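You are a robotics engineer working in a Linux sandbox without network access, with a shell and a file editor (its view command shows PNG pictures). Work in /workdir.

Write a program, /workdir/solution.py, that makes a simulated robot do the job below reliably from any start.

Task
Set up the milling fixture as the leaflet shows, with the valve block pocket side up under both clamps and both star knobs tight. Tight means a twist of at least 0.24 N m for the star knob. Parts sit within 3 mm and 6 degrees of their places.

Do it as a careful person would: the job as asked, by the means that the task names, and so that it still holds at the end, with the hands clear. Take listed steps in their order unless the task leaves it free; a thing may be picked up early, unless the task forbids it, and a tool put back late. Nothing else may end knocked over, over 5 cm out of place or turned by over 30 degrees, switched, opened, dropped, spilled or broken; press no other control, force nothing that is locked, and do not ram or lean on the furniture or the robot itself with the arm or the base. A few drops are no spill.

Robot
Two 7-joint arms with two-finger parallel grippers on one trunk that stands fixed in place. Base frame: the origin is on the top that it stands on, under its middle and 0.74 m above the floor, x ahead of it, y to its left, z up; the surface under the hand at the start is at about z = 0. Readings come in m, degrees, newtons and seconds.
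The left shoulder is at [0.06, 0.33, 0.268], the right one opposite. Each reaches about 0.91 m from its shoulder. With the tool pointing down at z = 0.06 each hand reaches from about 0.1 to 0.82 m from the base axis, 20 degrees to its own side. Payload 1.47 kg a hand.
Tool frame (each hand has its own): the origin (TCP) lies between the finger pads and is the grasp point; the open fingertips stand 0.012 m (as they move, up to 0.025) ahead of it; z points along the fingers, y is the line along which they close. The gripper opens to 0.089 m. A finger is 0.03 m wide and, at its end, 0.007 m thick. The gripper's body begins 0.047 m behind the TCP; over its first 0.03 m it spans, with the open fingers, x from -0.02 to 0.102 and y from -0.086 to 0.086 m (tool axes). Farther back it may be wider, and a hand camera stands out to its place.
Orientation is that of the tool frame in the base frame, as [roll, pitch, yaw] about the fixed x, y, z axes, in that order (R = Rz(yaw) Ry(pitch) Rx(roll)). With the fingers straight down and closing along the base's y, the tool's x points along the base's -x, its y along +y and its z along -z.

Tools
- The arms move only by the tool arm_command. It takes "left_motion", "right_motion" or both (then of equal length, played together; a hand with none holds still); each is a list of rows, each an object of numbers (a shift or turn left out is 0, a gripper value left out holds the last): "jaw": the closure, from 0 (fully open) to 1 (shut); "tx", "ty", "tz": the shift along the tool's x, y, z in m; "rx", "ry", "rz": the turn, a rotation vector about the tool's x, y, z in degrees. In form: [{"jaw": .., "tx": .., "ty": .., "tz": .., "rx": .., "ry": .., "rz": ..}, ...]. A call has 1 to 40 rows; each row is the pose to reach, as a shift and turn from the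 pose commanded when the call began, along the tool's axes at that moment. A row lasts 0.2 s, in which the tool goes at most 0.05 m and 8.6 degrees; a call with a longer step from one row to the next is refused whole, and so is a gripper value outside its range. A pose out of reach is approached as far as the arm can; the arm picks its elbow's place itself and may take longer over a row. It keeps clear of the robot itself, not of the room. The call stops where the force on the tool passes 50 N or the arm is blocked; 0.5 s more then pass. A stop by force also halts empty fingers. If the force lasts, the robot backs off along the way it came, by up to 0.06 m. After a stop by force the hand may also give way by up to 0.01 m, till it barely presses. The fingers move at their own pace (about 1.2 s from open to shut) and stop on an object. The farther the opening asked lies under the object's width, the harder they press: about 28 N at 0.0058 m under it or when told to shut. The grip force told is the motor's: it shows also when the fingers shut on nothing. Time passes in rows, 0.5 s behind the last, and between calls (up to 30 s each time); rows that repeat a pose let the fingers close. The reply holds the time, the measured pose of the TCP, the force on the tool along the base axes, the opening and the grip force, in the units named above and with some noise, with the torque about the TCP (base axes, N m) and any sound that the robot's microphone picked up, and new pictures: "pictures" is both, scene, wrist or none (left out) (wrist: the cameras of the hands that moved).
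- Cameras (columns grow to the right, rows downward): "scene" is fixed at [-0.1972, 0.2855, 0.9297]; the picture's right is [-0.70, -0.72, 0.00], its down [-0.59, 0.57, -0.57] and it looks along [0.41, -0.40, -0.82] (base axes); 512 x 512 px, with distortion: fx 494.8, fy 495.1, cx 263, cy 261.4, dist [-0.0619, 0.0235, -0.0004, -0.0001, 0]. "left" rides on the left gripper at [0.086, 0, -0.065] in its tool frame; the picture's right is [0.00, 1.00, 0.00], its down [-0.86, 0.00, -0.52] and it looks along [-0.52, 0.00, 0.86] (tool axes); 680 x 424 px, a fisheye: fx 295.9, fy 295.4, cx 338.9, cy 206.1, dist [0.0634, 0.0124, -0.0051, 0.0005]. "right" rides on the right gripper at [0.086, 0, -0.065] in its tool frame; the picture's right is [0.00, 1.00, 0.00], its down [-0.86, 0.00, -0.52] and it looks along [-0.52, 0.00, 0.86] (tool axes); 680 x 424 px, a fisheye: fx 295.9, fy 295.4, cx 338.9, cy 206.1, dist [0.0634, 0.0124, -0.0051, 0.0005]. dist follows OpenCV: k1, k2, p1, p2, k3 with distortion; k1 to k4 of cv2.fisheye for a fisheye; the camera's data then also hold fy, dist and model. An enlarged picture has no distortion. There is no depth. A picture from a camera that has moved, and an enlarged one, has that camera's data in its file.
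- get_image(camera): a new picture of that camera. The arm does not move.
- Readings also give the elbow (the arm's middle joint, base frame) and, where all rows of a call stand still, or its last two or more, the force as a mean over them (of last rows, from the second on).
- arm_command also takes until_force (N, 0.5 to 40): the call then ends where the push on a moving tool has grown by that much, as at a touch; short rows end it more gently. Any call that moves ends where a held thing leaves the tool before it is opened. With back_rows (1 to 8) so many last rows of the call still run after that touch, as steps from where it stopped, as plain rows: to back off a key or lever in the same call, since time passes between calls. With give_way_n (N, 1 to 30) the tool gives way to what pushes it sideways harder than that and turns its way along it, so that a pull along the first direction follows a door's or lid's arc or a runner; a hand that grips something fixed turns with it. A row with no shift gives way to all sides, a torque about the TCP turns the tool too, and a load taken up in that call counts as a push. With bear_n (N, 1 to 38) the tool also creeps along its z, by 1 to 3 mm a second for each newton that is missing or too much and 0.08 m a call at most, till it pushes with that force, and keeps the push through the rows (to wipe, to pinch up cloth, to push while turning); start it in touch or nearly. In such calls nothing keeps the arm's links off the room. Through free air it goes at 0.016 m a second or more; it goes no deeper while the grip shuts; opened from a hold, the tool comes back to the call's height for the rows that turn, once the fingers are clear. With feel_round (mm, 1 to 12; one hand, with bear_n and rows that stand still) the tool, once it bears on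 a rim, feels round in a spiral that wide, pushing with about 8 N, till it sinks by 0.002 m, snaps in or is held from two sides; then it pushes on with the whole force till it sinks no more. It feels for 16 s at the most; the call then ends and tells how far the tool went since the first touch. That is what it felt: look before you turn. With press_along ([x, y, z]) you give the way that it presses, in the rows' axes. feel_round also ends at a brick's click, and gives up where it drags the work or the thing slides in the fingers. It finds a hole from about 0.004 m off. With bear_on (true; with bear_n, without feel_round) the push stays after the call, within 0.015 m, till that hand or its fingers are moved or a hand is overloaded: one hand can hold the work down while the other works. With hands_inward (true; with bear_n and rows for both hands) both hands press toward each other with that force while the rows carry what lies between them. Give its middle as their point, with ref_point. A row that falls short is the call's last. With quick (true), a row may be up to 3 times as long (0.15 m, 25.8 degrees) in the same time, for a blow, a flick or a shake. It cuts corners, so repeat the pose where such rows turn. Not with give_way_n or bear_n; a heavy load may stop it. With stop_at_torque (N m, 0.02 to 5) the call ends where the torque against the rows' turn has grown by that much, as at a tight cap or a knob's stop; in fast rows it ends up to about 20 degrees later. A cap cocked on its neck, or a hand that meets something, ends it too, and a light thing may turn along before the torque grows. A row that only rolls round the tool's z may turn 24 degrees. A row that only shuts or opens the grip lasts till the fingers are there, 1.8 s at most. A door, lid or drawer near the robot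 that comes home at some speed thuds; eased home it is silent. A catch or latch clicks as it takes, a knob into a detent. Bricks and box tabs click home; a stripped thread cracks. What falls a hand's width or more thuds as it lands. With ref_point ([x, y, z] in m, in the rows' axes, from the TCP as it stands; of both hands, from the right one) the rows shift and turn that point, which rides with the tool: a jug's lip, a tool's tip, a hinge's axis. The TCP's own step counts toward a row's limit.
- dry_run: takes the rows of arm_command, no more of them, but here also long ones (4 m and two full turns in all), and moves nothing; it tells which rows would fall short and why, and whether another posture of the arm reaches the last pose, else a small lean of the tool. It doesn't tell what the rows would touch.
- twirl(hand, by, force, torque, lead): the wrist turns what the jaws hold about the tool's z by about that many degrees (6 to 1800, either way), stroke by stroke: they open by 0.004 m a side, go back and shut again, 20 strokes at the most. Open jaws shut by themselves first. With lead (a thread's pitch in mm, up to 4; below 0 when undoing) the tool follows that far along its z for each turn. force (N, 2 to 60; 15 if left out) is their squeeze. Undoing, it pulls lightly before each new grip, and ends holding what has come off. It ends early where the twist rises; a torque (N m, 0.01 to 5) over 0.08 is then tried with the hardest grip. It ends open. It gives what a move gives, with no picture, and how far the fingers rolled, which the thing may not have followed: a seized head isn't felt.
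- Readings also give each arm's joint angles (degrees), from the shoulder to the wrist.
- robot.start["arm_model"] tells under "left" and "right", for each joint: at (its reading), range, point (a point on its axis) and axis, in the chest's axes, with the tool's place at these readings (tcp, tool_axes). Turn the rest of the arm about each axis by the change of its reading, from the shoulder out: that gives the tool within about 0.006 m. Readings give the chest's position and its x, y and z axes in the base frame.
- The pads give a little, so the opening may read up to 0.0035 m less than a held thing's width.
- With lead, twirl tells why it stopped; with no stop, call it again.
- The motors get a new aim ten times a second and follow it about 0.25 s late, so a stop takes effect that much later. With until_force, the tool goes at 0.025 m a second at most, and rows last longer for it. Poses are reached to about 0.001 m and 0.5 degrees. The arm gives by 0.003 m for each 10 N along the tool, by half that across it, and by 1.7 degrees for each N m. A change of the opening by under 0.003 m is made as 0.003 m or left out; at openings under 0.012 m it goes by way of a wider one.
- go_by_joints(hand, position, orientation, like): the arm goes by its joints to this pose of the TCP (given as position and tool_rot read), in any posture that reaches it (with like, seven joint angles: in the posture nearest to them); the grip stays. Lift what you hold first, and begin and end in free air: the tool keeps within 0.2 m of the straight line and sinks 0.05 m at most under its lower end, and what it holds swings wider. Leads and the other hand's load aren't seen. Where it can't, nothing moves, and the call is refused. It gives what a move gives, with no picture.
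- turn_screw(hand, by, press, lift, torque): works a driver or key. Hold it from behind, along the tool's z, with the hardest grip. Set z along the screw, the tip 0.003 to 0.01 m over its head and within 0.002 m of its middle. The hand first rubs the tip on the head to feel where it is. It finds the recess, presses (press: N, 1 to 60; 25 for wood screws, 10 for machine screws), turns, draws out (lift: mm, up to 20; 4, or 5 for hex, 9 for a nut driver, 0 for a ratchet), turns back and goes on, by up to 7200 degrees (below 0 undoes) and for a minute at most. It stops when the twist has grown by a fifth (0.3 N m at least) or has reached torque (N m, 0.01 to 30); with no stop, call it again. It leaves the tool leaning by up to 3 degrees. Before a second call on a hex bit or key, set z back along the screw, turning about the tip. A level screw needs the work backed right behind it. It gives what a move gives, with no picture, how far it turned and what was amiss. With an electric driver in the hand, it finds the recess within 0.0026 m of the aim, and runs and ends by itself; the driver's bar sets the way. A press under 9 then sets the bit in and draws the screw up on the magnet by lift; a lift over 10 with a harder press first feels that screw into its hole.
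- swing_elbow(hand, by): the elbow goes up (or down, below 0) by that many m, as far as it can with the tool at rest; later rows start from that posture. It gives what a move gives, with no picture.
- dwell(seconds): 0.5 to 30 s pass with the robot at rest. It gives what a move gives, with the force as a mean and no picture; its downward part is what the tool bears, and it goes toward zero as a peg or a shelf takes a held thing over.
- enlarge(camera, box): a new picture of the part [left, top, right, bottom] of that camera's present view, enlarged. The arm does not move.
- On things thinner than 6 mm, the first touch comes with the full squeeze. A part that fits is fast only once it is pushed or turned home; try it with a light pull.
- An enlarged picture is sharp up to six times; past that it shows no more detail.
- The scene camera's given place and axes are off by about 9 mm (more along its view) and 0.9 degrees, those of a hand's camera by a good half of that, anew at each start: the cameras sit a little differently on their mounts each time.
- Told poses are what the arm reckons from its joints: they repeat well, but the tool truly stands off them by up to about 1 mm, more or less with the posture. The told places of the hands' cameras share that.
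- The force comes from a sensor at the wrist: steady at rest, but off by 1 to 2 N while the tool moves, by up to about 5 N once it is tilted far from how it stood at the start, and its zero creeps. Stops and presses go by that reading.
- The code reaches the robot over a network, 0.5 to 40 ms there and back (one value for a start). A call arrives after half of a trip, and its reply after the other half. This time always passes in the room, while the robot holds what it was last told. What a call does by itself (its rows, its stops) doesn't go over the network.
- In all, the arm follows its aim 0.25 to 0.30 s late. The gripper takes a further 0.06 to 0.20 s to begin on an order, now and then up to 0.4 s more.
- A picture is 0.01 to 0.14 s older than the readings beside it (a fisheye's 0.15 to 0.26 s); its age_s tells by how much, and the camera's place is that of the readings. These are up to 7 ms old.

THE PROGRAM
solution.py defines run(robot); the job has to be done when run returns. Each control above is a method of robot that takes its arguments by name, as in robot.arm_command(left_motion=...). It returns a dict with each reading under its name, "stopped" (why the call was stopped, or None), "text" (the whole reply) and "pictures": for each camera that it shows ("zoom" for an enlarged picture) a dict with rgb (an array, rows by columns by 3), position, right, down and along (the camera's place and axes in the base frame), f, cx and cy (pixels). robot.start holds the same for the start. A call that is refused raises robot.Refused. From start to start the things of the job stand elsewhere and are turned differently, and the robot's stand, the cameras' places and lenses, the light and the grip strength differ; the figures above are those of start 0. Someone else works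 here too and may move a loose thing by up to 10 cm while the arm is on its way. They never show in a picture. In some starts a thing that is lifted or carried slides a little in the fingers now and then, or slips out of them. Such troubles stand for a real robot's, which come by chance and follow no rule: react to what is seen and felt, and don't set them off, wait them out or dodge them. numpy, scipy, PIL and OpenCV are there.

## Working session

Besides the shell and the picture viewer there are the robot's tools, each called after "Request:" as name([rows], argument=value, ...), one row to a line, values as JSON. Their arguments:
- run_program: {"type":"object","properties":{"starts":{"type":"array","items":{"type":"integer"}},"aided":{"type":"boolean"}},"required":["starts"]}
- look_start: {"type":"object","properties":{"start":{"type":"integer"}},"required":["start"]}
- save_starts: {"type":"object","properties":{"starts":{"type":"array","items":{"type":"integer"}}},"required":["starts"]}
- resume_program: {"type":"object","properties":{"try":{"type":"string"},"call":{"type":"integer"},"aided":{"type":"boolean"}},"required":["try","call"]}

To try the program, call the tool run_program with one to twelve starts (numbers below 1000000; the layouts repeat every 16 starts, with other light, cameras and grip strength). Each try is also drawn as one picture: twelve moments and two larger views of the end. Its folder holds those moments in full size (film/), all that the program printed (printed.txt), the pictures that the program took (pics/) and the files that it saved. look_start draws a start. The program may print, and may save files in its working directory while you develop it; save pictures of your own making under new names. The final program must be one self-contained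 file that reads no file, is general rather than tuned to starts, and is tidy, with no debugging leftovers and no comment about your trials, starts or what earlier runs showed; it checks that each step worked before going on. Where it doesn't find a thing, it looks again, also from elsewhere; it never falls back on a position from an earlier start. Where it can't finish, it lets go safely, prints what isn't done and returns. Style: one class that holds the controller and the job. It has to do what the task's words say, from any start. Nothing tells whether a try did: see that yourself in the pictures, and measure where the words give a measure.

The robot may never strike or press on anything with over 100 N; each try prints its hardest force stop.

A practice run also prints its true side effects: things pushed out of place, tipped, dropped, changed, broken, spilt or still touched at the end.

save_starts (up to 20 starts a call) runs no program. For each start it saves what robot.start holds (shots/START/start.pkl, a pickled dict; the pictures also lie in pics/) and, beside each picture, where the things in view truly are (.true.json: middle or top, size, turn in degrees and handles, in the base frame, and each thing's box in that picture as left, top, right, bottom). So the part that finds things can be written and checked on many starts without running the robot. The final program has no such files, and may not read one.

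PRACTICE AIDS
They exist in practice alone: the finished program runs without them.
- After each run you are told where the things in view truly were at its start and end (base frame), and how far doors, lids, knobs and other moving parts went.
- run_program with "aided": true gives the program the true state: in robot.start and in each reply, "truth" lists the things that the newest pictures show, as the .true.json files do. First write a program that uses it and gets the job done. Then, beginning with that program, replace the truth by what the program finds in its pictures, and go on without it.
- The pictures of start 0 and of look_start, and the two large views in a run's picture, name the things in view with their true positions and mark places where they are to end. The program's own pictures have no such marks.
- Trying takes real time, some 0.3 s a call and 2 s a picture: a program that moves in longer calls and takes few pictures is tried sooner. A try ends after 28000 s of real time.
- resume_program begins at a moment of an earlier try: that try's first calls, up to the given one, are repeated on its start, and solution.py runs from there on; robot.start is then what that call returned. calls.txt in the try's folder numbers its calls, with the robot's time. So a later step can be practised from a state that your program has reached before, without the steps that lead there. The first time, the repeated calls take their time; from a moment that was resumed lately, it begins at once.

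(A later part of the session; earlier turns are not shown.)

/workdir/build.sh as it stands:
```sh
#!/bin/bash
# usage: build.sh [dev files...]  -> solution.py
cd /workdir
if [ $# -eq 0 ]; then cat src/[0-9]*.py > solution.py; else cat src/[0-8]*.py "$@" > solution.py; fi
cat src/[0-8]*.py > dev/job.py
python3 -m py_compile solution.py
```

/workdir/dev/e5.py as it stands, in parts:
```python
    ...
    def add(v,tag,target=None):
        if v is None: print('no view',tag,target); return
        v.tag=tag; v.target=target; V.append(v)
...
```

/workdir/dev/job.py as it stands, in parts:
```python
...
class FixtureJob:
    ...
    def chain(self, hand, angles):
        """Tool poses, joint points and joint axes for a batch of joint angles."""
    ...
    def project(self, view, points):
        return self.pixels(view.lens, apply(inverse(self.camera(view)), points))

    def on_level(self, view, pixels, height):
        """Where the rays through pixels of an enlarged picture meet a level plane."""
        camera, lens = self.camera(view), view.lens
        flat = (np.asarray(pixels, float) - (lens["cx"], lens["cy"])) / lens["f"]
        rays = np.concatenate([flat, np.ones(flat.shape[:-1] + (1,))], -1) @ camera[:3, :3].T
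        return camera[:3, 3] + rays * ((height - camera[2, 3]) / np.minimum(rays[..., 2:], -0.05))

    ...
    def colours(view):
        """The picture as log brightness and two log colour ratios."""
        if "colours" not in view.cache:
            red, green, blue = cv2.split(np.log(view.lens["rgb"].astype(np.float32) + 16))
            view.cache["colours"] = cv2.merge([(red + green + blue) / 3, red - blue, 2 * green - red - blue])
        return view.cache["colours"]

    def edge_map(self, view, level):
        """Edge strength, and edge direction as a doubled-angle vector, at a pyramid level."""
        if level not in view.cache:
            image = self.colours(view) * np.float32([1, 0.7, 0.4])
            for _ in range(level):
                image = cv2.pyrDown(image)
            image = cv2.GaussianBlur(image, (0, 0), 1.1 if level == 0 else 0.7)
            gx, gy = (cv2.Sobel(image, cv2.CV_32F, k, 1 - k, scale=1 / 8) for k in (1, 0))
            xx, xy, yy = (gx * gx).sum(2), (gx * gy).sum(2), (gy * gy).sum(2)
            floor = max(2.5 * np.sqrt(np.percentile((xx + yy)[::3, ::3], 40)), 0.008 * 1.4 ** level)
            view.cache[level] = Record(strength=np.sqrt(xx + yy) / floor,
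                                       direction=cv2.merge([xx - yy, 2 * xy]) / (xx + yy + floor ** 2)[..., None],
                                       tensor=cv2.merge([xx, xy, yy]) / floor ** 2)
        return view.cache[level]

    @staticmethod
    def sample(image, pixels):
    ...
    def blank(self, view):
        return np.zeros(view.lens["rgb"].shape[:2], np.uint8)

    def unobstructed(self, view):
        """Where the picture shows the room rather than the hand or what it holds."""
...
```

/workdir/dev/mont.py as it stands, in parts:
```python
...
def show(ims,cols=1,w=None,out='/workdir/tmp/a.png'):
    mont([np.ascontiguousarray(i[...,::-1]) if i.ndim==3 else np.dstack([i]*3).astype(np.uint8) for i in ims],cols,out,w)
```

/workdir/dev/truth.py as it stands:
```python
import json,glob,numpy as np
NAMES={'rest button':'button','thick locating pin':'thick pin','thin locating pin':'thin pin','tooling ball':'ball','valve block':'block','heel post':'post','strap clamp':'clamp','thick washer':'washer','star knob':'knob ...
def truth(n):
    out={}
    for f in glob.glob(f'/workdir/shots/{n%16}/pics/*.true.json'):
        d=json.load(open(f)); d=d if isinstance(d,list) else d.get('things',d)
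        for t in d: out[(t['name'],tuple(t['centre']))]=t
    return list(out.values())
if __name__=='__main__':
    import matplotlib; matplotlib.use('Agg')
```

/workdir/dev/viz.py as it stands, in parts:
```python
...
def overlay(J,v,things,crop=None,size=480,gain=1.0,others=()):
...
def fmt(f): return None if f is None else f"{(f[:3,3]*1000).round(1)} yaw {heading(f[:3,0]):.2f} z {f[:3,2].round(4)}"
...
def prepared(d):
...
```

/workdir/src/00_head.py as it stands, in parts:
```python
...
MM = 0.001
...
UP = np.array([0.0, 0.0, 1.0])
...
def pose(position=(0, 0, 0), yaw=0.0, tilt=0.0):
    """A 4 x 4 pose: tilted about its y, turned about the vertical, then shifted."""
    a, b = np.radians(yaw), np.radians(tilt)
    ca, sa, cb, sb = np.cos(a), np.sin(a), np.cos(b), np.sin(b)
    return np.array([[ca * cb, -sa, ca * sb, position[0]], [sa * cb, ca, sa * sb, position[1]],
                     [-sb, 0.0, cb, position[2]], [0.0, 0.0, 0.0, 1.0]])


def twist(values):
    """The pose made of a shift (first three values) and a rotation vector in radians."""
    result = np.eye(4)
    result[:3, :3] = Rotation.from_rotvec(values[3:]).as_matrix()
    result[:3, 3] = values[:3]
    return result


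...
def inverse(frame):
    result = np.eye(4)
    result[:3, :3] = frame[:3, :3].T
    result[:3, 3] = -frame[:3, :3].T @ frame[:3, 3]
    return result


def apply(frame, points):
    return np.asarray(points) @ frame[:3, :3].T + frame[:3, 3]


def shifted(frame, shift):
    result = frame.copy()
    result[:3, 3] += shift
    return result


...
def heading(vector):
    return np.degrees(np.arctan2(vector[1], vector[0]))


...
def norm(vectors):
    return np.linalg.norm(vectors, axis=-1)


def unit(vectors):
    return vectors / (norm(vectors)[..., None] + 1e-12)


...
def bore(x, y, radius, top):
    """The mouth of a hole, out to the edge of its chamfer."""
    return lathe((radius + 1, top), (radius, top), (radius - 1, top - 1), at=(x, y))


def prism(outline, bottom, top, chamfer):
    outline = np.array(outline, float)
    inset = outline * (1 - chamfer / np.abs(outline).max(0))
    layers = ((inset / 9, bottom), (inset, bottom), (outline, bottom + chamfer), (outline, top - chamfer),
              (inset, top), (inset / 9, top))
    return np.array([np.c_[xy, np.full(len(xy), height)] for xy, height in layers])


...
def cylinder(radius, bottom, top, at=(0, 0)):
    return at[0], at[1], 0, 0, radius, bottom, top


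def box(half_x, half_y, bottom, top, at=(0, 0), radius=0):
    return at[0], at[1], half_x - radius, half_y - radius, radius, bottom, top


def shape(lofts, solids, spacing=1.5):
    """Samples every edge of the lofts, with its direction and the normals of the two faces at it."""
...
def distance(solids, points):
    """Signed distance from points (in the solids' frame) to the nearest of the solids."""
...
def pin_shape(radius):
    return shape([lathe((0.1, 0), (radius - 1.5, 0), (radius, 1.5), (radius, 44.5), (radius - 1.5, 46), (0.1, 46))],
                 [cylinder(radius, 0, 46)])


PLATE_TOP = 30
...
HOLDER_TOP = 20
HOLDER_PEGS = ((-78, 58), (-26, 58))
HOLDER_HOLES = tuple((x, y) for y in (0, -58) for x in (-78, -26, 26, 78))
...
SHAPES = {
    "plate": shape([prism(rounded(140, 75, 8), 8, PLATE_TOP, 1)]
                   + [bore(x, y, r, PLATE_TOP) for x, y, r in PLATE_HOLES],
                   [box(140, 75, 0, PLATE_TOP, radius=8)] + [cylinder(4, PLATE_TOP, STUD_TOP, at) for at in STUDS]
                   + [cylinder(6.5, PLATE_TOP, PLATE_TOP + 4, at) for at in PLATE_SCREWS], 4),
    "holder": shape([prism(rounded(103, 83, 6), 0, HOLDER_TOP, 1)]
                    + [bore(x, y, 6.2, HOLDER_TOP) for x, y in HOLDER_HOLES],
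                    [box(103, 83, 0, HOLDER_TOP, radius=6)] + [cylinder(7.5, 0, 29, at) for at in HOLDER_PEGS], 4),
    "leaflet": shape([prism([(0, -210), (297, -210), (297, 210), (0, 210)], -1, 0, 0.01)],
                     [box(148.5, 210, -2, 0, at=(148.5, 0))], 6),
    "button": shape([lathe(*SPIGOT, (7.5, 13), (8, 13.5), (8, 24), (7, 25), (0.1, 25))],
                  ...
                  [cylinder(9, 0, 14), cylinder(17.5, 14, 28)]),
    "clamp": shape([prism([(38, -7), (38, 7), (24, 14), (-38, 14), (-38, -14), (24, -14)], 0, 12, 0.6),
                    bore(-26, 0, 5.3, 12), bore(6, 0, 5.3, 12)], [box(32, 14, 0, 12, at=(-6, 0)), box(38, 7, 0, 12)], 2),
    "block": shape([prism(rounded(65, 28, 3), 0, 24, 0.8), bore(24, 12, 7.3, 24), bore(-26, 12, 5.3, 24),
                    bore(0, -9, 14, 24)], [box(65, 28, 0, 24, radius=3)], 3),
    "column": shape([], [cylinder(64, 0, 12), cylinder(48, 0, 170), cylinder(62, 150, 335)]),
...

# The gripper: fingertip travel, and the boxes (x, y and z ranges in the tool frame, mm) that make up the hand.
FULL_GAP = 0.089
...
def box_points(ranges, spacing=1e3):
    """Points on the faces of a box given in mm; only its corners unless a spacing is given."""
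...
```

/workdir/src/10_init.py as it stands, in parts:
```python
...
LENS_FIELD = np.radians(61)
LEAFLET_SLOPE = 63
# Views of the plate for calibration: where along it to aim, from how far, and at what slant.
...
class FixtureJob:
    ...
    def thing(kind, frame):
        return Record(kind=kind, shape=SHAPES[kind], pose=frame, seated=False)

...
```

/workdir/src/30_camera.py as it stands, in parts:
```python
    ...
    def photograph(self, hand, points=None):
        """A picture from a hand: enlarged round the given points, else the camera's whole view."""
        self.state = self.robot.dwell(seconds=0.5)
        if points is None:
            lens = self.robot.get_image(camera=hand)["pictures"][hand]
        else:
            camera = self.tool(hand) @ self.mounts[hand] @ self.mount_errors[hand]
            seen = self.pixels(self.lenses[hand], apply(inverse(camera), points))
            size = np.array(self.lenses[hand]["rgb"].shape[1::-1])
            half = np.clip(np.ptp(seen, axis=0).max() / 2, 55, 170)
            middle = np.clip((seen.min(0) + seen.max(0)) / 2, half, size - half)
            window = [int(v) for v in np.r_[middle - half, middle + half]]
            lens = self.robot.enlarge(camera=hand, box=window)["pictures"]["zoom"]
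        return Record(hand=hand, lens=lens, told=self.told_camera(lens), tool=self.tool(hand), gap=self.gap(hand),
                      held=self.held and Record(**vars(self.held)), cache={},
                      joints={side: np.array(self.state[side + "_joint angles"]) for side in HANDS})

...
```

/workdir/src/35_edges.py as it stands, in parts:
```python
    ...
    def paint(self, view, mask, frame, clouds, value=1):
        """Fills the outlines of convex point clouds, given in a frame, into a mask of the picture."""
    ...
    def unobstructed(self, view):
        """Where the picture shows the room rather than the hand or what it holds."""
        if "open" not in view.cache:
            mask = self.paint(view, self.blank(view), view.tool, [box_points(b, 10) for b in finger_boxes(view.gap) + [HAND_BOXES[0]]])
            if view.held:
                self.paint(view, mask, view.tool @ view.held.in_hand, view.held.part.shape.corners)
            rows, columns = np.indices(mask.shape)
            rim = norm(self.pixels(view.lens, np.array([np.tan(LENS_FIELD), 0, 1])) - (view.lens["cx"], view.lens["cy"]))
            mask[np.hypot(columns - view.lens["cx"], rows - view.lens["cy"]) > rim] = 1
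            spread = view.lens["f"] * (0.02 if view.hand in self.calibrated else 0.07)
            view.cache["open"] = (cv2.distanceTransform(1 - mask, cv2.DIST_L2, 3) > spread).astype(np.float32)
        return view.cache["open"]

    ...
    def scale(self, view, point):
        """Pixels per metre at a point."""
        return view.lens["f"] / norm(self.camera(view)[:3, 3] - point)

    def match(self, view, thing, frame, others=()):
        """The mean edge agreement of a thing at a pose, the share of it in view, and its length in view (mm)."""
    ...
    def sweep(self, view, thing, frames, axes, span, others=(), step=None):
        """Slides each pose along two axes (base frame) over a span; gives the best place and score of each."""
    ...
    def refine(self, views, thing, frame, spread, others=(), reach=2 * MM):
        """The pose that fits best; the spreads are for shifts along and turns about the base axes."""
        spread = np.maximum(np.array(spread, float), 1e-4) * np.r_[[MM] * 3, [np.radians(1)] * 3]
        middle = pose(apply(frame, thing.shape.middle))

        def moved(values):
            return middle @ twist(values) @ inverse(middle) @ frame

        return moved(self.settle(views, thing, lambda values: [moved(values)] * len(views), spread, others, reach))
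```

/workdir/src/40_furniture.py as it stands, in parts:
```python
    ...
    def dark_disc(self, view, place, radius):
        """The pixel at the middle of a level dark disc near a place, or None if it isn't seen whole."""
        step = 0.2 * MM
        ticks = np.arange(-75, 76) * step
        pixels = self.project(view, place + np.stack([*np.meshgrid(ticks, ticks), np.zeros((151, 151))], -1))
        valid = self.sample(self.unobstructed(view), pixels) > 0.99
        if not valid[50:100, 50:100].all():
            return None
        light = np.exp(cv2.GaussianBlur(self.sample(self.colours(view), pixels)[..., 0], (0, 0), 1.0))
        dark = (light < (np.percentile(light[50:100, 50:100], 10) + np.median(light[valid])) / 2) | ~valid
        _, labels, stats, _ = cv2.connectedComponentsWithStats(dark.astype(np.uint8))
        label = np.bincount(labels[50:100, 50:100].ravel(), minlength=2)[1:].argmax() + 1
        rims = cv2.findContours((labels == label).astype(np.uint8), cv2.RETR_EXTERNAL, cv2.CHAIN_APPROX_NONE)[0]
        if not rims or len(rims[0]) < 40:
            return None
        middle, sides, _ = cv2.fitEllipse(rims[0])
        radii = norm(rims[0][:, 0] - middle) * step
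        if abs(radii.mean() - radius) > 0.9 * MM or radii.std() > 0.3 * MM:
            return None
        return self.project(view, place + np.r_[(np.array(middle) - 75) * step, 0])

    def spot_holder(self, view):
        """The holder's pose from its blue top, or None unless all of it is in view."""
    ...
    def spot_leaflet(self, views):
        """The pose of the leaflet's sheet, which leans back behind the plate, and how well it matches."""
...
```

View /workdir/tmp/a.png

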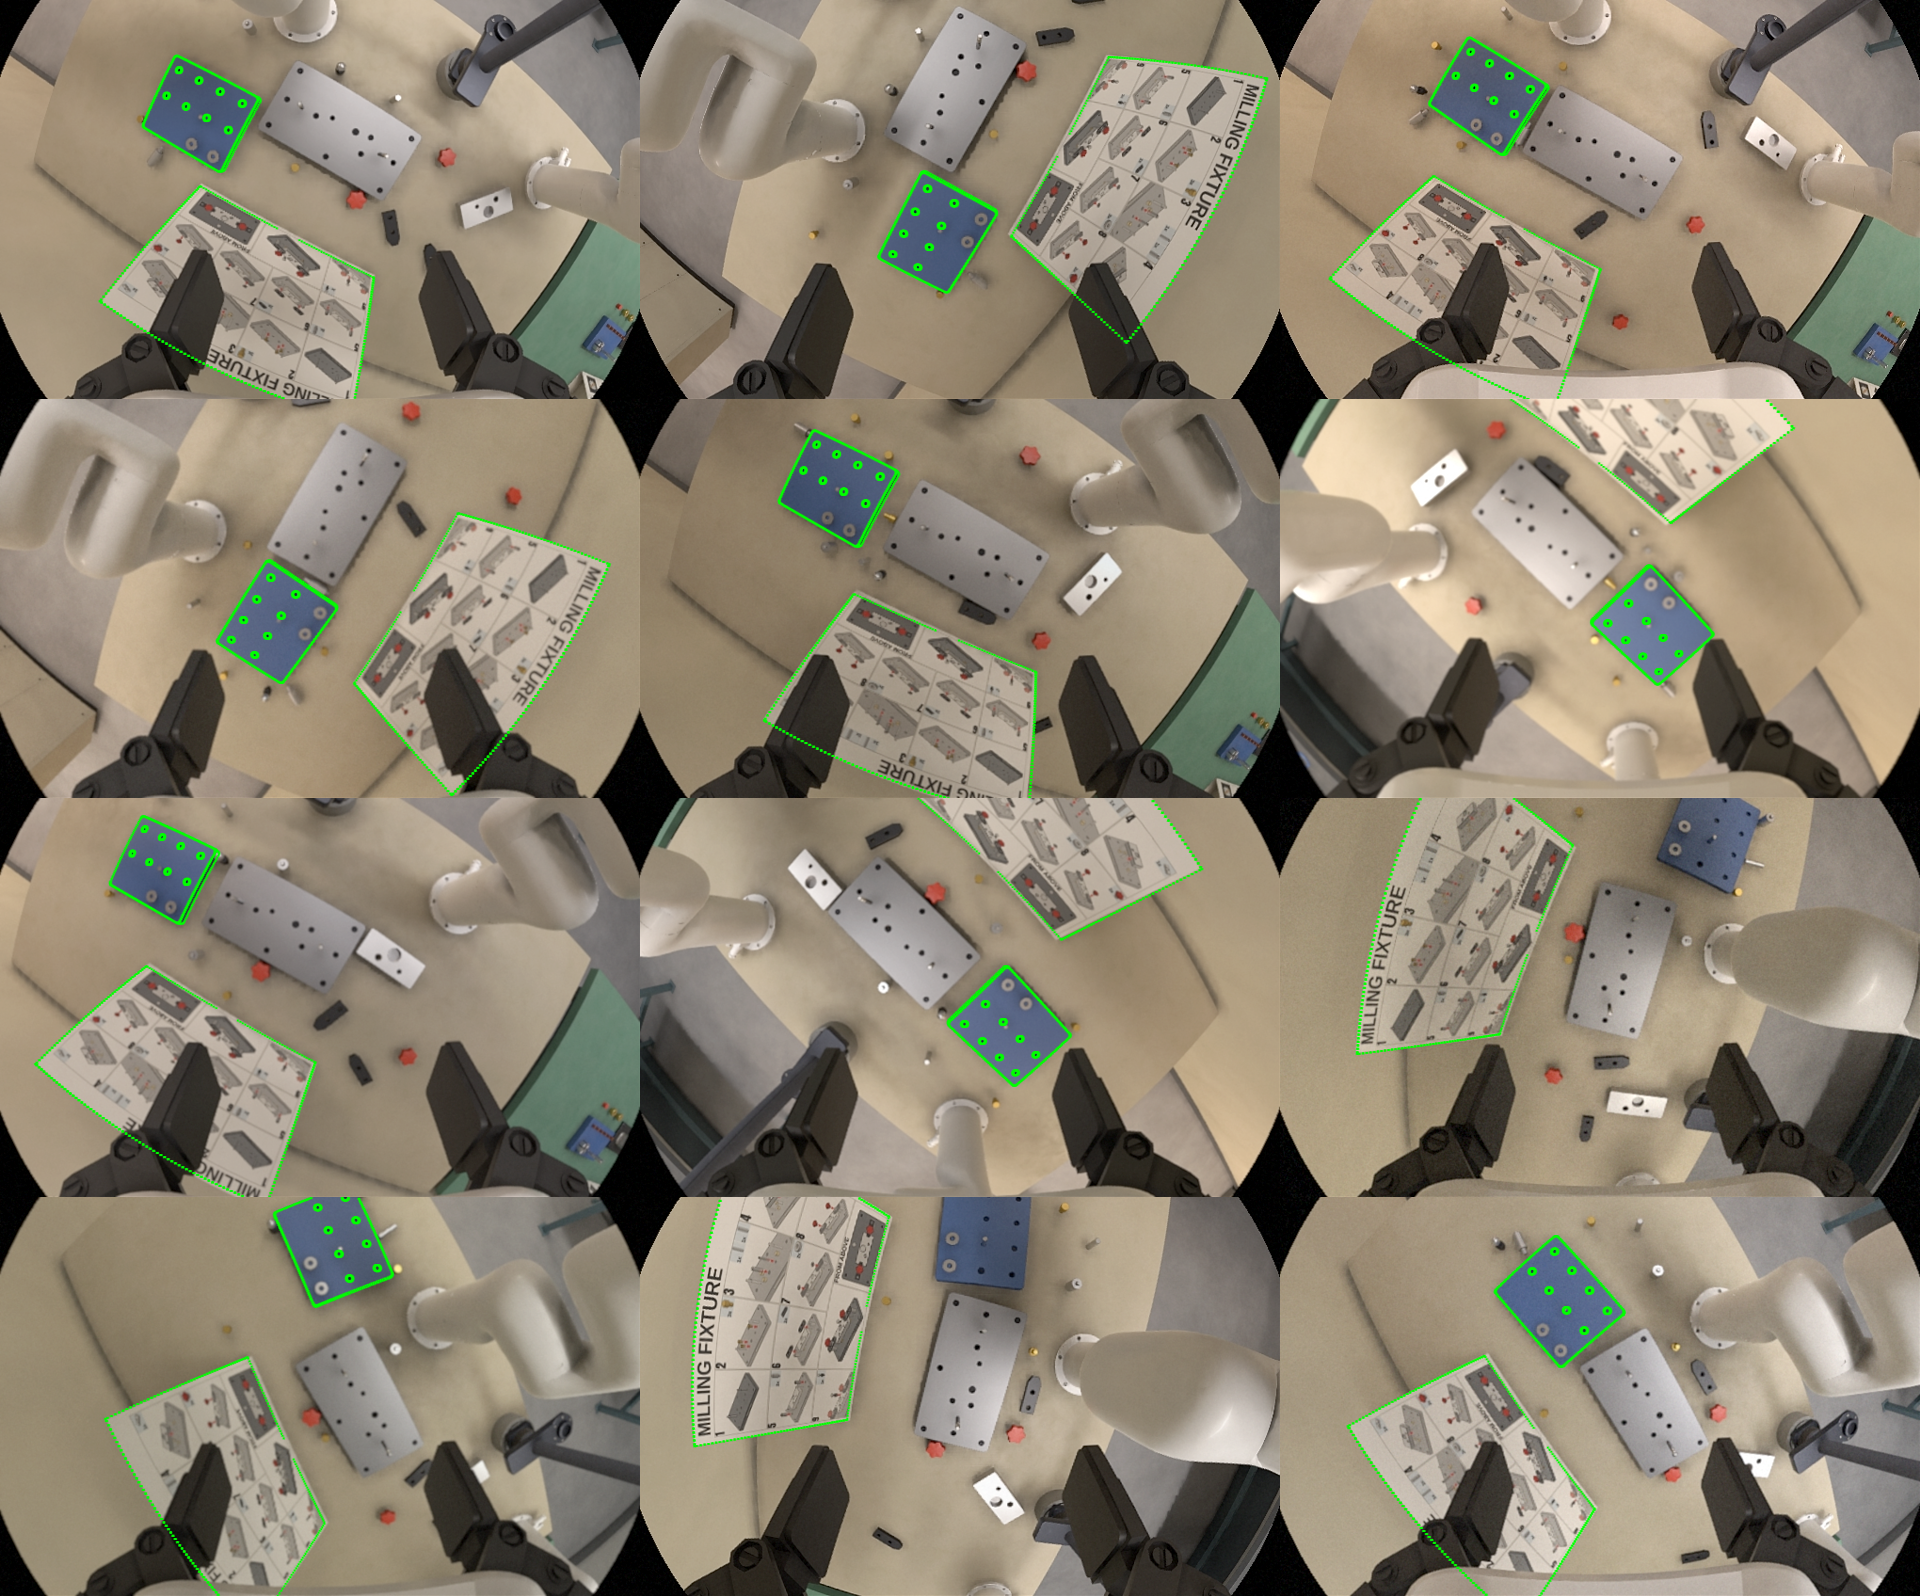

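```bash
cd /workdir; python3 - <<'EOF'
s=open('src/00_head.py').read()
s=s.replace('''def prism(outline''','''def through_bore(x, y, radius, top):
    return [bore(x, y, radius, top), (bore(x, y, radius, top) * (1, 1, -1) + (0, 0, top))[::-1]]


def prism(outline''')
s=s.replace('''0, 12, 0.6),
                    bore(-26, 0, 5.3, 12), bore(6, 0, 5.3, 12)], [box(32, 14, 0, 12, at=(-6, 0)), box(38, 7, 0, 12)], 2),''','''0, 12, 0.6),
                    *through_bore(-26, 0, 5.3, 12), *through_bore(6, 0, 5.3, 12)],
                   [box(32, 14, 0, 12, at=(-6, 0)), box(38, 7, 0, 12)], 2),''')
s=s.replace('''0, 24, 0.8), bore(24, 12, 7.3, 24), bore(-26, 12, 5.3, 24),
                    bore(0, -9, 14, 24)]''','''0, 24, 0.8), bore(0, -9, 14, 24), *through_bore(24, 12, 7.3, 24),
                    *through_bore(-26, 12, 5.3, 24)]''')
s=s.replace("[box(148.5, 210, -2, 0, at=(148.5, 0))], 6)","[box(152, 212, -40, 0, at=(146, 0)), box(8, 212, -10, 7)], 6)")
s=s.replace('''# The gripper: fingertip''','''# The tilts at which each part comes to rest, and the angle after which it repeats about its own axis.
RESTS = {"button": (0, 90, 180), "thick pin": (0, 90), "thin pin": (0, 90), "post": (0, 90, 180), "ball": (0, 90),
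         "washer": (0,), "knob": (0, 61, 90, 180), "clamp": (0,), "block": (0, 180)}
PERIODS = {"knob": 60, "clamp": 360, "block": 360}


def resting(kind, place, yaw, tilt):
    """The pose of a part that rests with its middle over a place."""
    frame = pose(yaw=yaw, tilt=tilt) @ pose(yaw=30 if kind == "knob" and tilt % 180 else 0)
    model = SHAPES[kind]
    return shifted(frame, np.asarray(place) - np.r_[apply(frame, model.middle)[:2], apply(frame, model.hull)[:, 2].min()])


def middle(thing):
    return apply(thing.pose, thing.shape.middle)


# The gripper: fingertip''')
open('src/00_head.py','w').write(s)
s=open('src/10_init.py').read()
s=s.replace("LEAFLET_SLOPE = 63","LEAFLET_SLOPE = 62")
open('src/10_init.py','w').write(s)

s=open('src/35_edges.py').read()
s=s.replace('''            rows, columns = np.indices''','''            for hand, angles in view.joints.items():
                joints = self.chain(hand, angles[None])[1][0]
                self.paint(view, mask, np.eye(4), [(joints[pair, None] + LINK_BALL).reshape(-1, 3)
                                                   for pair in ([1, 2], [2, 3], [3, 4])])
            rows, columns = np.indices''')
s=s.replace("middle = pose(apply(frame, thing.shape.middle))","pivot = pose(apply(frame, thing.shape.middle))").replace("return middle @ twist(values) @ inverse(middle) @ frame","return pivot @ twist(values) @ inverse(pivot) @ frame")
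open('src/35_edges.py','w').write(s)
s=open('src/00_head.py').read()
s+='''

LINK_BALL = 0.07 * unit(box_points(((-1, 1),) * 3, 1))
'''
open('src/00_head.py','w').write(s)
s=open('src/30_camera.py').read()
s=s.replace('''            middle = np.clip((seen''','''            centre = np.clip((seen''').replace("np.r_[middle - half, middle + half]","np.r_[centre - half, centre + half]")
open('src/30_camera.py','w').write(s)
s=open('src/40_furniture.py').read()
s=s.replace("middle, sides, _ = cv2.fitEllipse(rims[0])","centre = cv2.fitEllipse(rims[0])[0]").replace("rims[0][:, 0] - middle","rims[0][:, 0] - centre").replace("np.array(middle) - 75","np.array(centre) - 75").replace("_, labels, stats, _ = cv2.connectedComponentsWithStats(dark.astype(np.uint8))","labels = cv2.connectedComponents(dark.astype(np.uint8))[1]")
open('src/40_furniture.py','w').write(s)
EOF
./build.sh dev/e5.py; cd dev; cat >> viz.py <<'EOF'
from truth import truth,NAMES
def furnished(d):
    J,V=prepared(d); over=[v for v in V if v.tag=='over']
    J.leaflet=J.thing('leaflet',J.spot_leaflet(over)[1])
    hs=[h for h in (J.spot_holder(v) for v in over) if h is not None]
    J.holder=J.thing('holder',hs[-1])
    return J,V
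def true_parts(J,n):
    out=[]
    for t in truth(n):
        k=NAMES[t['name']]
        if k in RESTS:
            f=resting(k,(t['centre'][0],t['centre'][1],max(0,t['foot_top_z'][0]) if t['tilt']==0 else 0),t['yaw'],t['tilt'])
            out.append(J.thing(k,f)); out[-1].t=t
    return out
EOF
cat > t6.py <<'EOF'
from viz import *
ims=[]
for d in ['../runs/011_start0','../runs/011_start7']:
    J,V=furnished(d); n=int(d.split('start')[1]); P=true_parts(J,n)
    T=[v for v in V if v.tag in('tile','cal')]
    seen=set()
    for p in P:
        key=(p.kind,p.t['tilt'])
        if key in seen: continue
        seen.add(key)
        vs=[v for v in T if J.match(v,p,p.pose).share>0.95]
        if not vs: print('unseen',key); continue
        fr=[p.pose]
        if p.t['tilt']==90: fr=[resting(p.kind,middle(p)*(1,1,0),y,90) for y in range(0,360,10)]
        if p.kind=='knob': fr=[resting(p.kind,middle(p)*(1,1,0),y,0) for y in range(0,60,10)]
        vs.sort(key=lambda v:-J.scale(v,middle(p)))
        O=[J.plate,J.holder]
        f=J.sweep(vs[0],p,fr,np.eye(3)[:2],0.006,O)[0][1]
        f=J.refine(vs[:1],p,f,(2,2,0.3,0,0,5),O); print(key,((f-p.pose)[:3,3]*1000).round(1),round(heading(f[:3,0] if p.t['tilt']!=90 else f[:3,2]),1),p.t['yaw'],round(J.match(vs[0],p,f,O).score,2)); p.pose=f
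        ims.append(overlay(J,vs[0],[p],(middle(p),p.shape.reach*1.25),360,1.3,O))
    v=max(T,key=lambda v:J.match(v,J.holder,J.holder.pose).share)
    J.holder.pose=J.refine([v],J.holder,J.holder.pose,(3,3,0.3,0,0,1)); print(fmt(J.holder.pose))
    ims.append(overlay(J,v,[J.holder],(middle(J.holder),0.13),360,1.5))
show(ims,5)
EOF
python3 t6.py
```

```text
('button', 0) [-0.7 -2.1  0. ] 49.1 49.0 0.89
('thick pin', 0) [-0.9 -1.4  0. ] -90.7 -91.0 0.74
('thin pin', 0) [-0.6 -1.  -0. ] -89.3 -89.0 0.86
('ball', 0) [-1.1 -1.  -0. ] 46.9 47.0 0.79
('block', 0) [ 0.3 -0.8 -0.1] -40.9 -41.0 0.86
('post', 90) [-35.1 -19.8  -0. ] -11.5 -105.0 0.7
('clamp', 0) [ 1.3 -1.8  0. ] -136.9 -136.0 0.69
('washer', 0) [-1.  -0.8 -0. ] -89.2 -89.0 0.99
('post', 0) [-0.7 -0.4 -0. ] -107.8 -108.0 0.85
('knob', 0) [ 0.5 -1.4 -0. ] 0.6 31.0 0.94
[ 334.9 -417.4    0.3] yaw -89.58 z [0. 0. 1.]
('button', 0) [-2.9 -0.5  0. ] -46.1 -46.0 0.93
('button', 180) [-1.8 -1.7 -0. ] -1.2 179.0 0.88
('thick pin', 0) [-2.4  0.1  0. ] -117.9 -118.0 0.75
('thin pin', 0) [-1.3  0.4 -0. ] -81.1 -81.0 0.7
('ball', 0) [-2.3  0.2 -0. ] 18.1 18.0 0.86
('block', 0) [-2.2 -0.9 -0. ] -40.7 -41.0 0.85
('post', 0) [-1.9 -0.3 -0. ] 118.9 119.0 0.91
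('clamp', 0) [-2.  -0.9 -0. ] -22.3 -22.0 0.66
('washer', 0) [-1.9  0.  -0. ] -81.0 -81.0 0.99
('post', 90) [35.6 24.1  0. ] -99.8 -7.0 0.67
('knob', 0) [-1.2 -0.  -0.1] 18.9 -131.0 0.93
[ 320.3 -521.2    0.2] yaw -80.75 z [ 0. -0.  1.]
```

View /workdir/tmp/a.png

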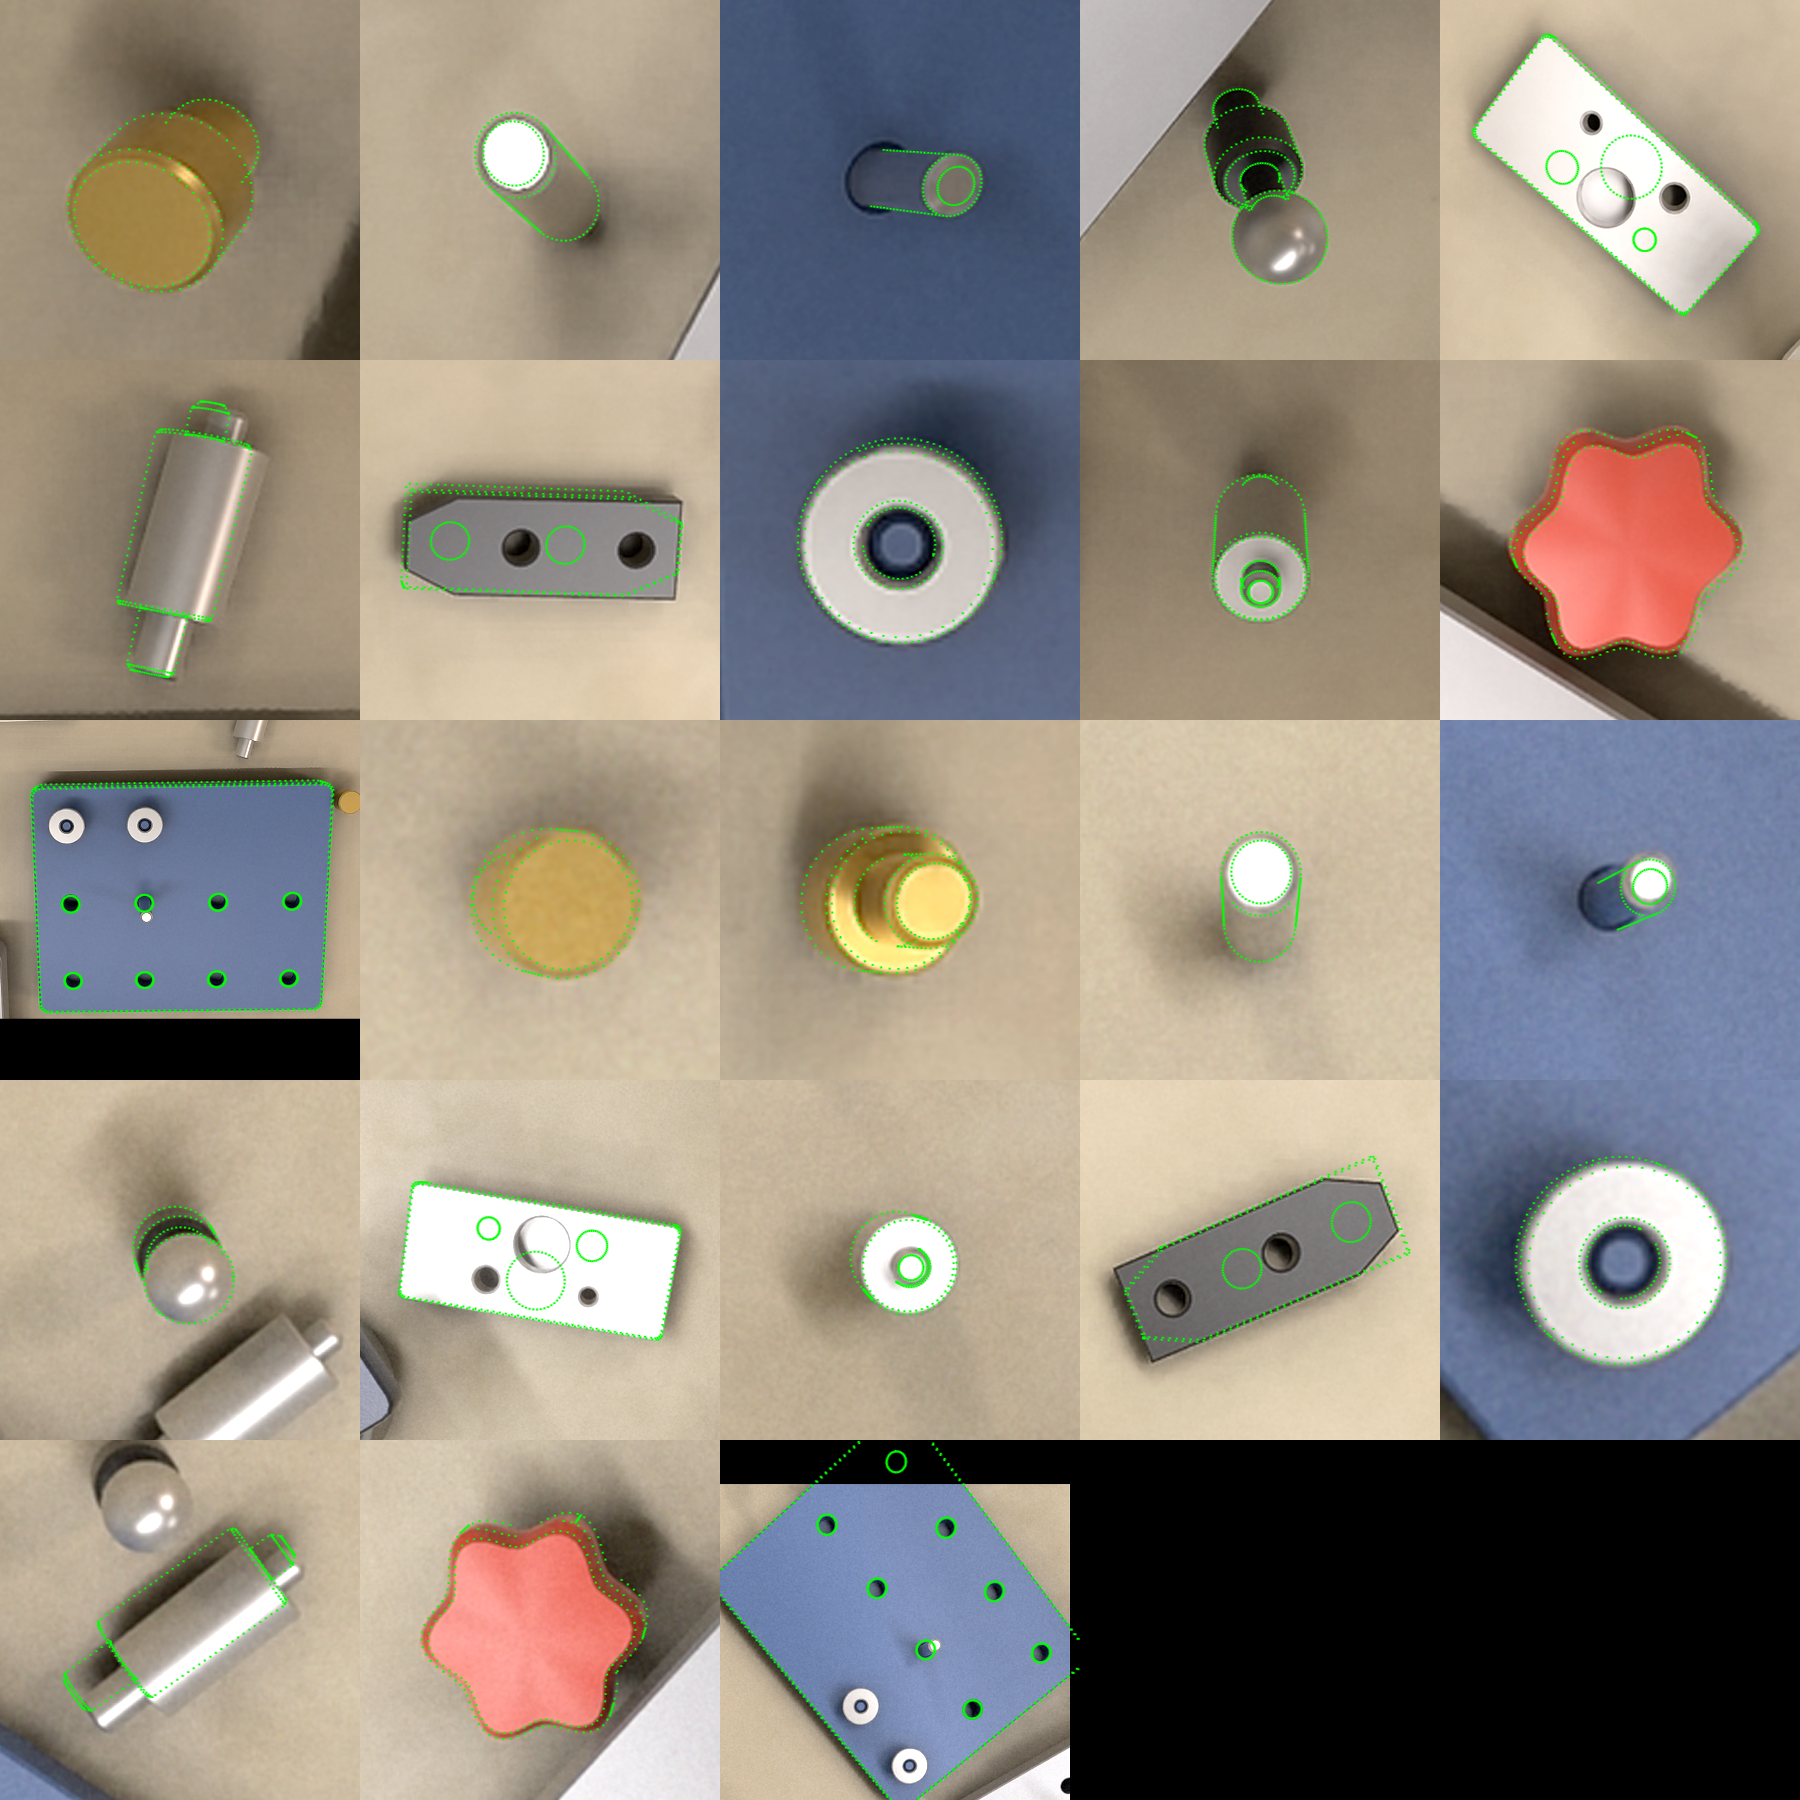

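```bash
cd /workdir; python3 - <<'EOF'
s=open('src/35_edges.py').read()
old=s[s.index("            floor = max(2.5"):s.index("        return view.cache[level]")]
s=s.replace(old,'''            floor = max(2.5 * np.sqrt(np.percentile((xx + yy)[::3, ::3], 40)), 0.008 * 1.4 ** level)
            soft = cv2.morphologyEx(xx + yy, cv2.MORPH_OPEN, cv2.getStructuringElement(cv2.MORPH_ELLIPSE, (9, 9)))
            floor = floor ** 2 + 3 * np.minimum(soft, 4 * floor ** 2)
            view.cache[level] = Record(strength=np.sqrt((xx + yy) / floor),
                                       direction=cv2.merge([xx - yy, 2 * xy]) / (xx + yy + floor)[..., None],
                                       tensor=cv2.merge([xx, xy, yy]) / floor[..., None])
''')
open('src/35_edges.py','w').write(s)
s=open('src/00_head.py').read()
s=s.replace("(radius - 1.5, 0), (radius, 1.5), (radius, 44.5), (radius - 1.5, 46)","(radius - 1.2, 0), (radius, 1.2), (radius, 44.8), (radius - 1.2, 46)")
s=s.replace("[bore(x, y, 6.2, HOLDER_TOP) for x, y in HOLDER_HOLES]","[bore(x, y, 5.9, HOLDER_TOP) for x, y in HOLDER_HOLES]")
s=s.replace('''[cylinder(7.5, 0, 29, at) for at in HOLDER_PEGS], 4)''','''[cylinder(7.5, 0, PEG_TOP, at) for at in HOLDER_PEGS], 4)''').replace("HOLDER_PEGS = (","PEG_TOP = 29\nHOLDER_FLOOR = 6\nHOLDER_PEGS = (")
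open('src/00_head.py','w').write(s)
EOF
cat > src/42_parts.py <<'EOF'
    # ---------------------------------------------------------------------------------- loose parts

    def bench_mask(self, view):
        """Where a picture shows the bench, the plate or the holder."""
        mask = self.blank(view)
        for thing in self.fixed + [self.leaflet]:
            if thing:
                self.paint(view, mask, thing.pose, thing.shape.corners)
        rows, columns = np.indices(mask.shape)
        places = self.on_level(view, np.dstack([columns, rows]), 0.02)
        mask[(places[..., 0] < 0) | (places[..., 0] > self.wall - 0.03) | (np.abs(places[..., 1]) > BENCH_HALF_WIDTH)] = 1
        return (cv2.dilate(mask, np.ones((15, 15), np.uint8)) == 0) & (self.unobstructed(view) > 0)

    def explain(self, view, mask, thing):
        """Marks the pixels whose edges a known thing accounts for."""
        width = 3 * MM * self.scale(view, middle(thing))
        own = self.blank(view)
        if thing.kind in RESTS:
            self.paint(view, own, thing.pose, thing.shape.corners)
        else:
            self.paint(view, own, thing.pose, thing.shape.corners[1:])
            for x, y in self.project(view, apply(thing.pose, thing.shape.points[thing.shape.sharp])):
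                cv2.circle(own, (int(x), int(y)), int(width / 2), 1, -1)
        mask |= cv2.distanceTransform(1 - own, cv2.DIST_L2, 3) < width * 0.7

    def tint(self, view, thing, frame, others):
        """How a part's colours at a pose differ from those of the bench."""
        if "bench" not in view.cache:
            mask = self.blank(view)
            for other in (self.plate, self.holder):
                self.paint(view, mask, other.pose, other.shape.corners)
            view.cache["bench"] = np.median(self.colours(view)[self.bench_mask(view) & (mask == 0)], 0)
        mask = cv2.erode(self.paint(view, self.blank(view), frame, thing.shape.corners), np.ones((5, 5), np.uint8))
        inside = self.colours(view)[(mask > 0) & (self.unobstructed(view) > 0)]
        return np.median(inside, 0) - view.cache["bench"] if len(inside) else np.zeros(3)

    def supports(self, view, kind, pixel):
        """The places, on the bench, the plate or the holder, where a part seen at a pixel may rest."""
        heights = [0.0]
        for thing, tops in ((self.plate, [PLATE_TOP]), (self.holder, [HOLDER_TOP])):
            place = apply(inverse(thing.pose), self.on_level(view, pixel, (tops[0] + 10) * MM))
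            outside = distance(thing.shape.solids[:1], place * (1, 1, 0) + UP * tops[0] * MM / 2 - 0.5 * UP * 0)
            flat = np.max(np.abs(place[:2]) - thing.shape.hull[:, :2].max(0))
            if flat < -0.02:
                heights = []
            if flat < 0.005:
                heights += [top * MM for top in tops]
        return heights

    def pinpoint(self, views, thing, frame, others, span=5 * MM):
        """A part's pose on its support, from a rough one."""
        pivot = pose(apply(frame, thing.shape.middle))
        turns = np.arange(-9, 10, 3) if thing.kind in PERIODS or abs(frame[2, 2]) < 0.9 else (0,)
        frames = [pivot @ pose(yaw=turn) @ inverse(pivot) @ frame for turn in turns]
        step = max(span / 12, 1.3 / self.scale(views[0], pivot[:3, 3]))
        found = self.sweep(views[0], thing, frames, np.eye(3)[:2], span, others, step)
        return self.refine(views, thing, found[0][1], (2, 2, 0.2, 0, 0, 3 * (len(turns) > 1)), others, 1.5 * MM) if found else frame

    def identify(self, view, pixel, kinds, others):
        """The part that best accounts for the edges at a pixel, or None."""
        guesses = []
        for kind in kinds:
            part = self.thing(kind, None)
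            span = max(0.016, 0.8 * part.shape.reach)
            for tilt in RESTS[kind]:
                period = 180 if "pin" in kind and tilt else 360 if tilt % 180 else PERIODS.get(kind, 1)
                for height in self.supports(view, kind, pixel):
                    raised = apply(resting(kind, (0, 0, height), 0, tilt), part.shape.middle)[2]
                    place = np.r_[self.on_level(view, pixel, raised)[:2], height]
                    frames = [resting(kind, place, yaw, tilt) for yaw in range(0, period, 12)]
                    found = self.sweep(view, part, frames, np.eye(3)[:2], span, others)
                    guesses += [(score, kind, frame) for score, frame in found[:2 if period > 60 else 1]]
            for x, y in {"washer": HOLDER_PEGS, "thin pin": HOLDER_HOLES}.get(kind, ()):
                frame = self.holder.pose @ pose(np.array([x, y, PEG_TOP if kind == "washer" else HOLDER_FLOOR]) * MM)
                if norm(self.project(view, apply(frame, part.shape.middle)) - pixel) < 0.025 * self.scale(view, frame[:3, 3]):
                    guesses.append((1.0, kind, frame))
        best = None
        for score, kind, frame in sorted(guesses, key=lambda guess: -guess[0])[:9]:
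            if score > 0.3:
                part = self.thing(kind, frame)
                part.pose = self.pinpoint([view], part, frame, others)
                part.match = self.match(view, part, part.pose, others)
                part.tint = self.tint(view, part, part.pose, others)
                part.evidence = (part.match.score - 0.5) * part.match.length ** 0.5
                if DEBUG: print('      ', kind, round(score, 2), np.round(middle(part), 3), round(part.pose[2, 2], 1), {k: round(v, 2) for k, v in vars(part.match).items()}, part.tint.round(2), round(part.evidence, 2))
                if part.match.share > 0.6 and part.match.score > 0.55 and (best is None or part.evidence > best.evidence):
                    best = part
        return best

    def kinds_at(self, view, pixel):
        """The kinds of part that the colours round a pixel allow."""
        self.tint(view, self.plate, self.plate.pose, ())
        reach = int(0.012 * self.scale(view, self.on_level(view, pixel, 0.02)))
        x, y = np.maximum(np.array(pixel, int) - reach, 0)
        light, warm, green = (self.colours(view)[y:y + 2 * reach, x:x + 2 * reach] - view.cache["bench"]).reshape(-1, 3).T
        red, yellow, dark = (warm > 0.4) & (green < -0.5), (warm > 0.35) & (green > -0.1), (light < -0.3) & (warm < -0.1)
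        kinds = ["knob"] * int(red.mean() > 0.08) + ["button"] * int(yellow.mean() > 0.04)
        if red.mean() < 0.3 and yellow.mean() < 0.15:
            kinds += ["clamp"] * int(dark.mean() > 0.1) + ["thick pin", "thin pin", "post", "ball", "washer", "block"]
        return kinds

    def detect(self, view, known):
        """The parts that a view shows besides the known ones."""
        others = [self.plate, self.holder] + known
        done = ~self.bench_mask(view)
        for thing in others:
            self.explain(view, done, thing)
        edges = self.edge_map(view, 0).strength > 2.2
        scale = self.scale(view, self.on_level(view, (340, 340), 0.02))
        found = []
        for _ in range(20):
            density = cv2.GaussianBlur((edges & ~done).astype(np.float32), (0, 0), 6 * MM * scale)
            _, peak, _, pixel = cv2.minMaxLoc(density)
            if peak < 0.07:
                break
            kinds = self.kinds_at(view, pixel)
            if DEBUG: print('  seed', pixel, round(peak, 2), kinds)
            part = self.identify(view, np.array(pixel, float), kinds, others + found)
            if part:
                found.append(part)
                self.explain(view, done, part)
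            done |= cv2.circle(self.blank(view), pixel, int((8 if part else 16) * MM * scale), 1, -1) > 0
        return found

EOF
echo "DEBUG = False" >> src/00_head.py
./build.sh dev/e5.py; cd dev; cat > t7.py <<'EOF'
from viz import *
import job
job.DEBUG=len(sys.argv)>2
d=sys.argv[1]; J,V=furnished(d); n=int(d.split('start')[1]); P=true_parts(J,n)
T=[v for v in V if v.tag=='tile']
for v in T:
    m=J.match(v,J.holder,J.holder.pose)
    if m.share>0.6: J.holder.pose=J.refine([v],J.holder,J.holder.pose,(3,3,0.3,0,0,1),reach=0.004)
ims=[];hit=set()
for k,v in enumerate(T):
    if job.DEBUG and k!=int(sys.argv[2]): continue
    t=time.time(); F=J.detect(v,[]); print('tile',k,round(time.time()-t,1))
    for f in F:
        j=np.argmin([norm(middle(p)-middle(f)) for p in P]); p=P[j]; ok=p.kind==f.kind and norm(middle(p)-middle(f))<0.006 and abs(p.pose[2,2]-f.pose[2,2])<.1
        if ok: hit.add(j)
        print('  ','ok ' if ok else 'BAD',f.kind,round(f.pose[2,2]),(middle(f)*1000).round(),'' if ok else (p.kind,round(norm(middle(p)-middle(f))*1000)),round(f.match.score,2),round(f.match.share,2),round(f.evidence,1),f.tint.round(2))
    ims.append(overlay(J,v,F,size=380 if not job.DEBUG else 900))
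print('missed',[(p.kind,middle(p).round(3)) for j,p in enumerate(P) if j not in hit])
show(ims,5 if not job.DEBUG else 1)
EOF
python3 t7.py ../runs/011_start0
```

```text
Traceback (most recent call last):
  File "/workdir/dev/t7.py", line 12, in <module>
    t=time.time(); F=J.detect(v,[]); print('tile',k,round(time.time()-t,1))
                     ~~~~~~~~^^^^^^
  File "/workdir/dev/job.py", line 1051, in detect
    done = ~self.bench_mask(view)
            ~~~~~~~~~~~~~~~^^^^^^
  File "/workdir/dev/job.py", line 957, in bench_mask
    mask[(places[..., 0] < 0) | (places[..., 0] > self.wall - 0.03) | (np.abs(places[..., 1]) > BENCH_HALF_WIDTH)] = 1
                                                                                                ^^^^^^^^^^^^^^^^
NameError: name 'BENCH_HALF_WIDTH' is not defined. Did you mean: 'PAD_HALF_WIDTH'?
```

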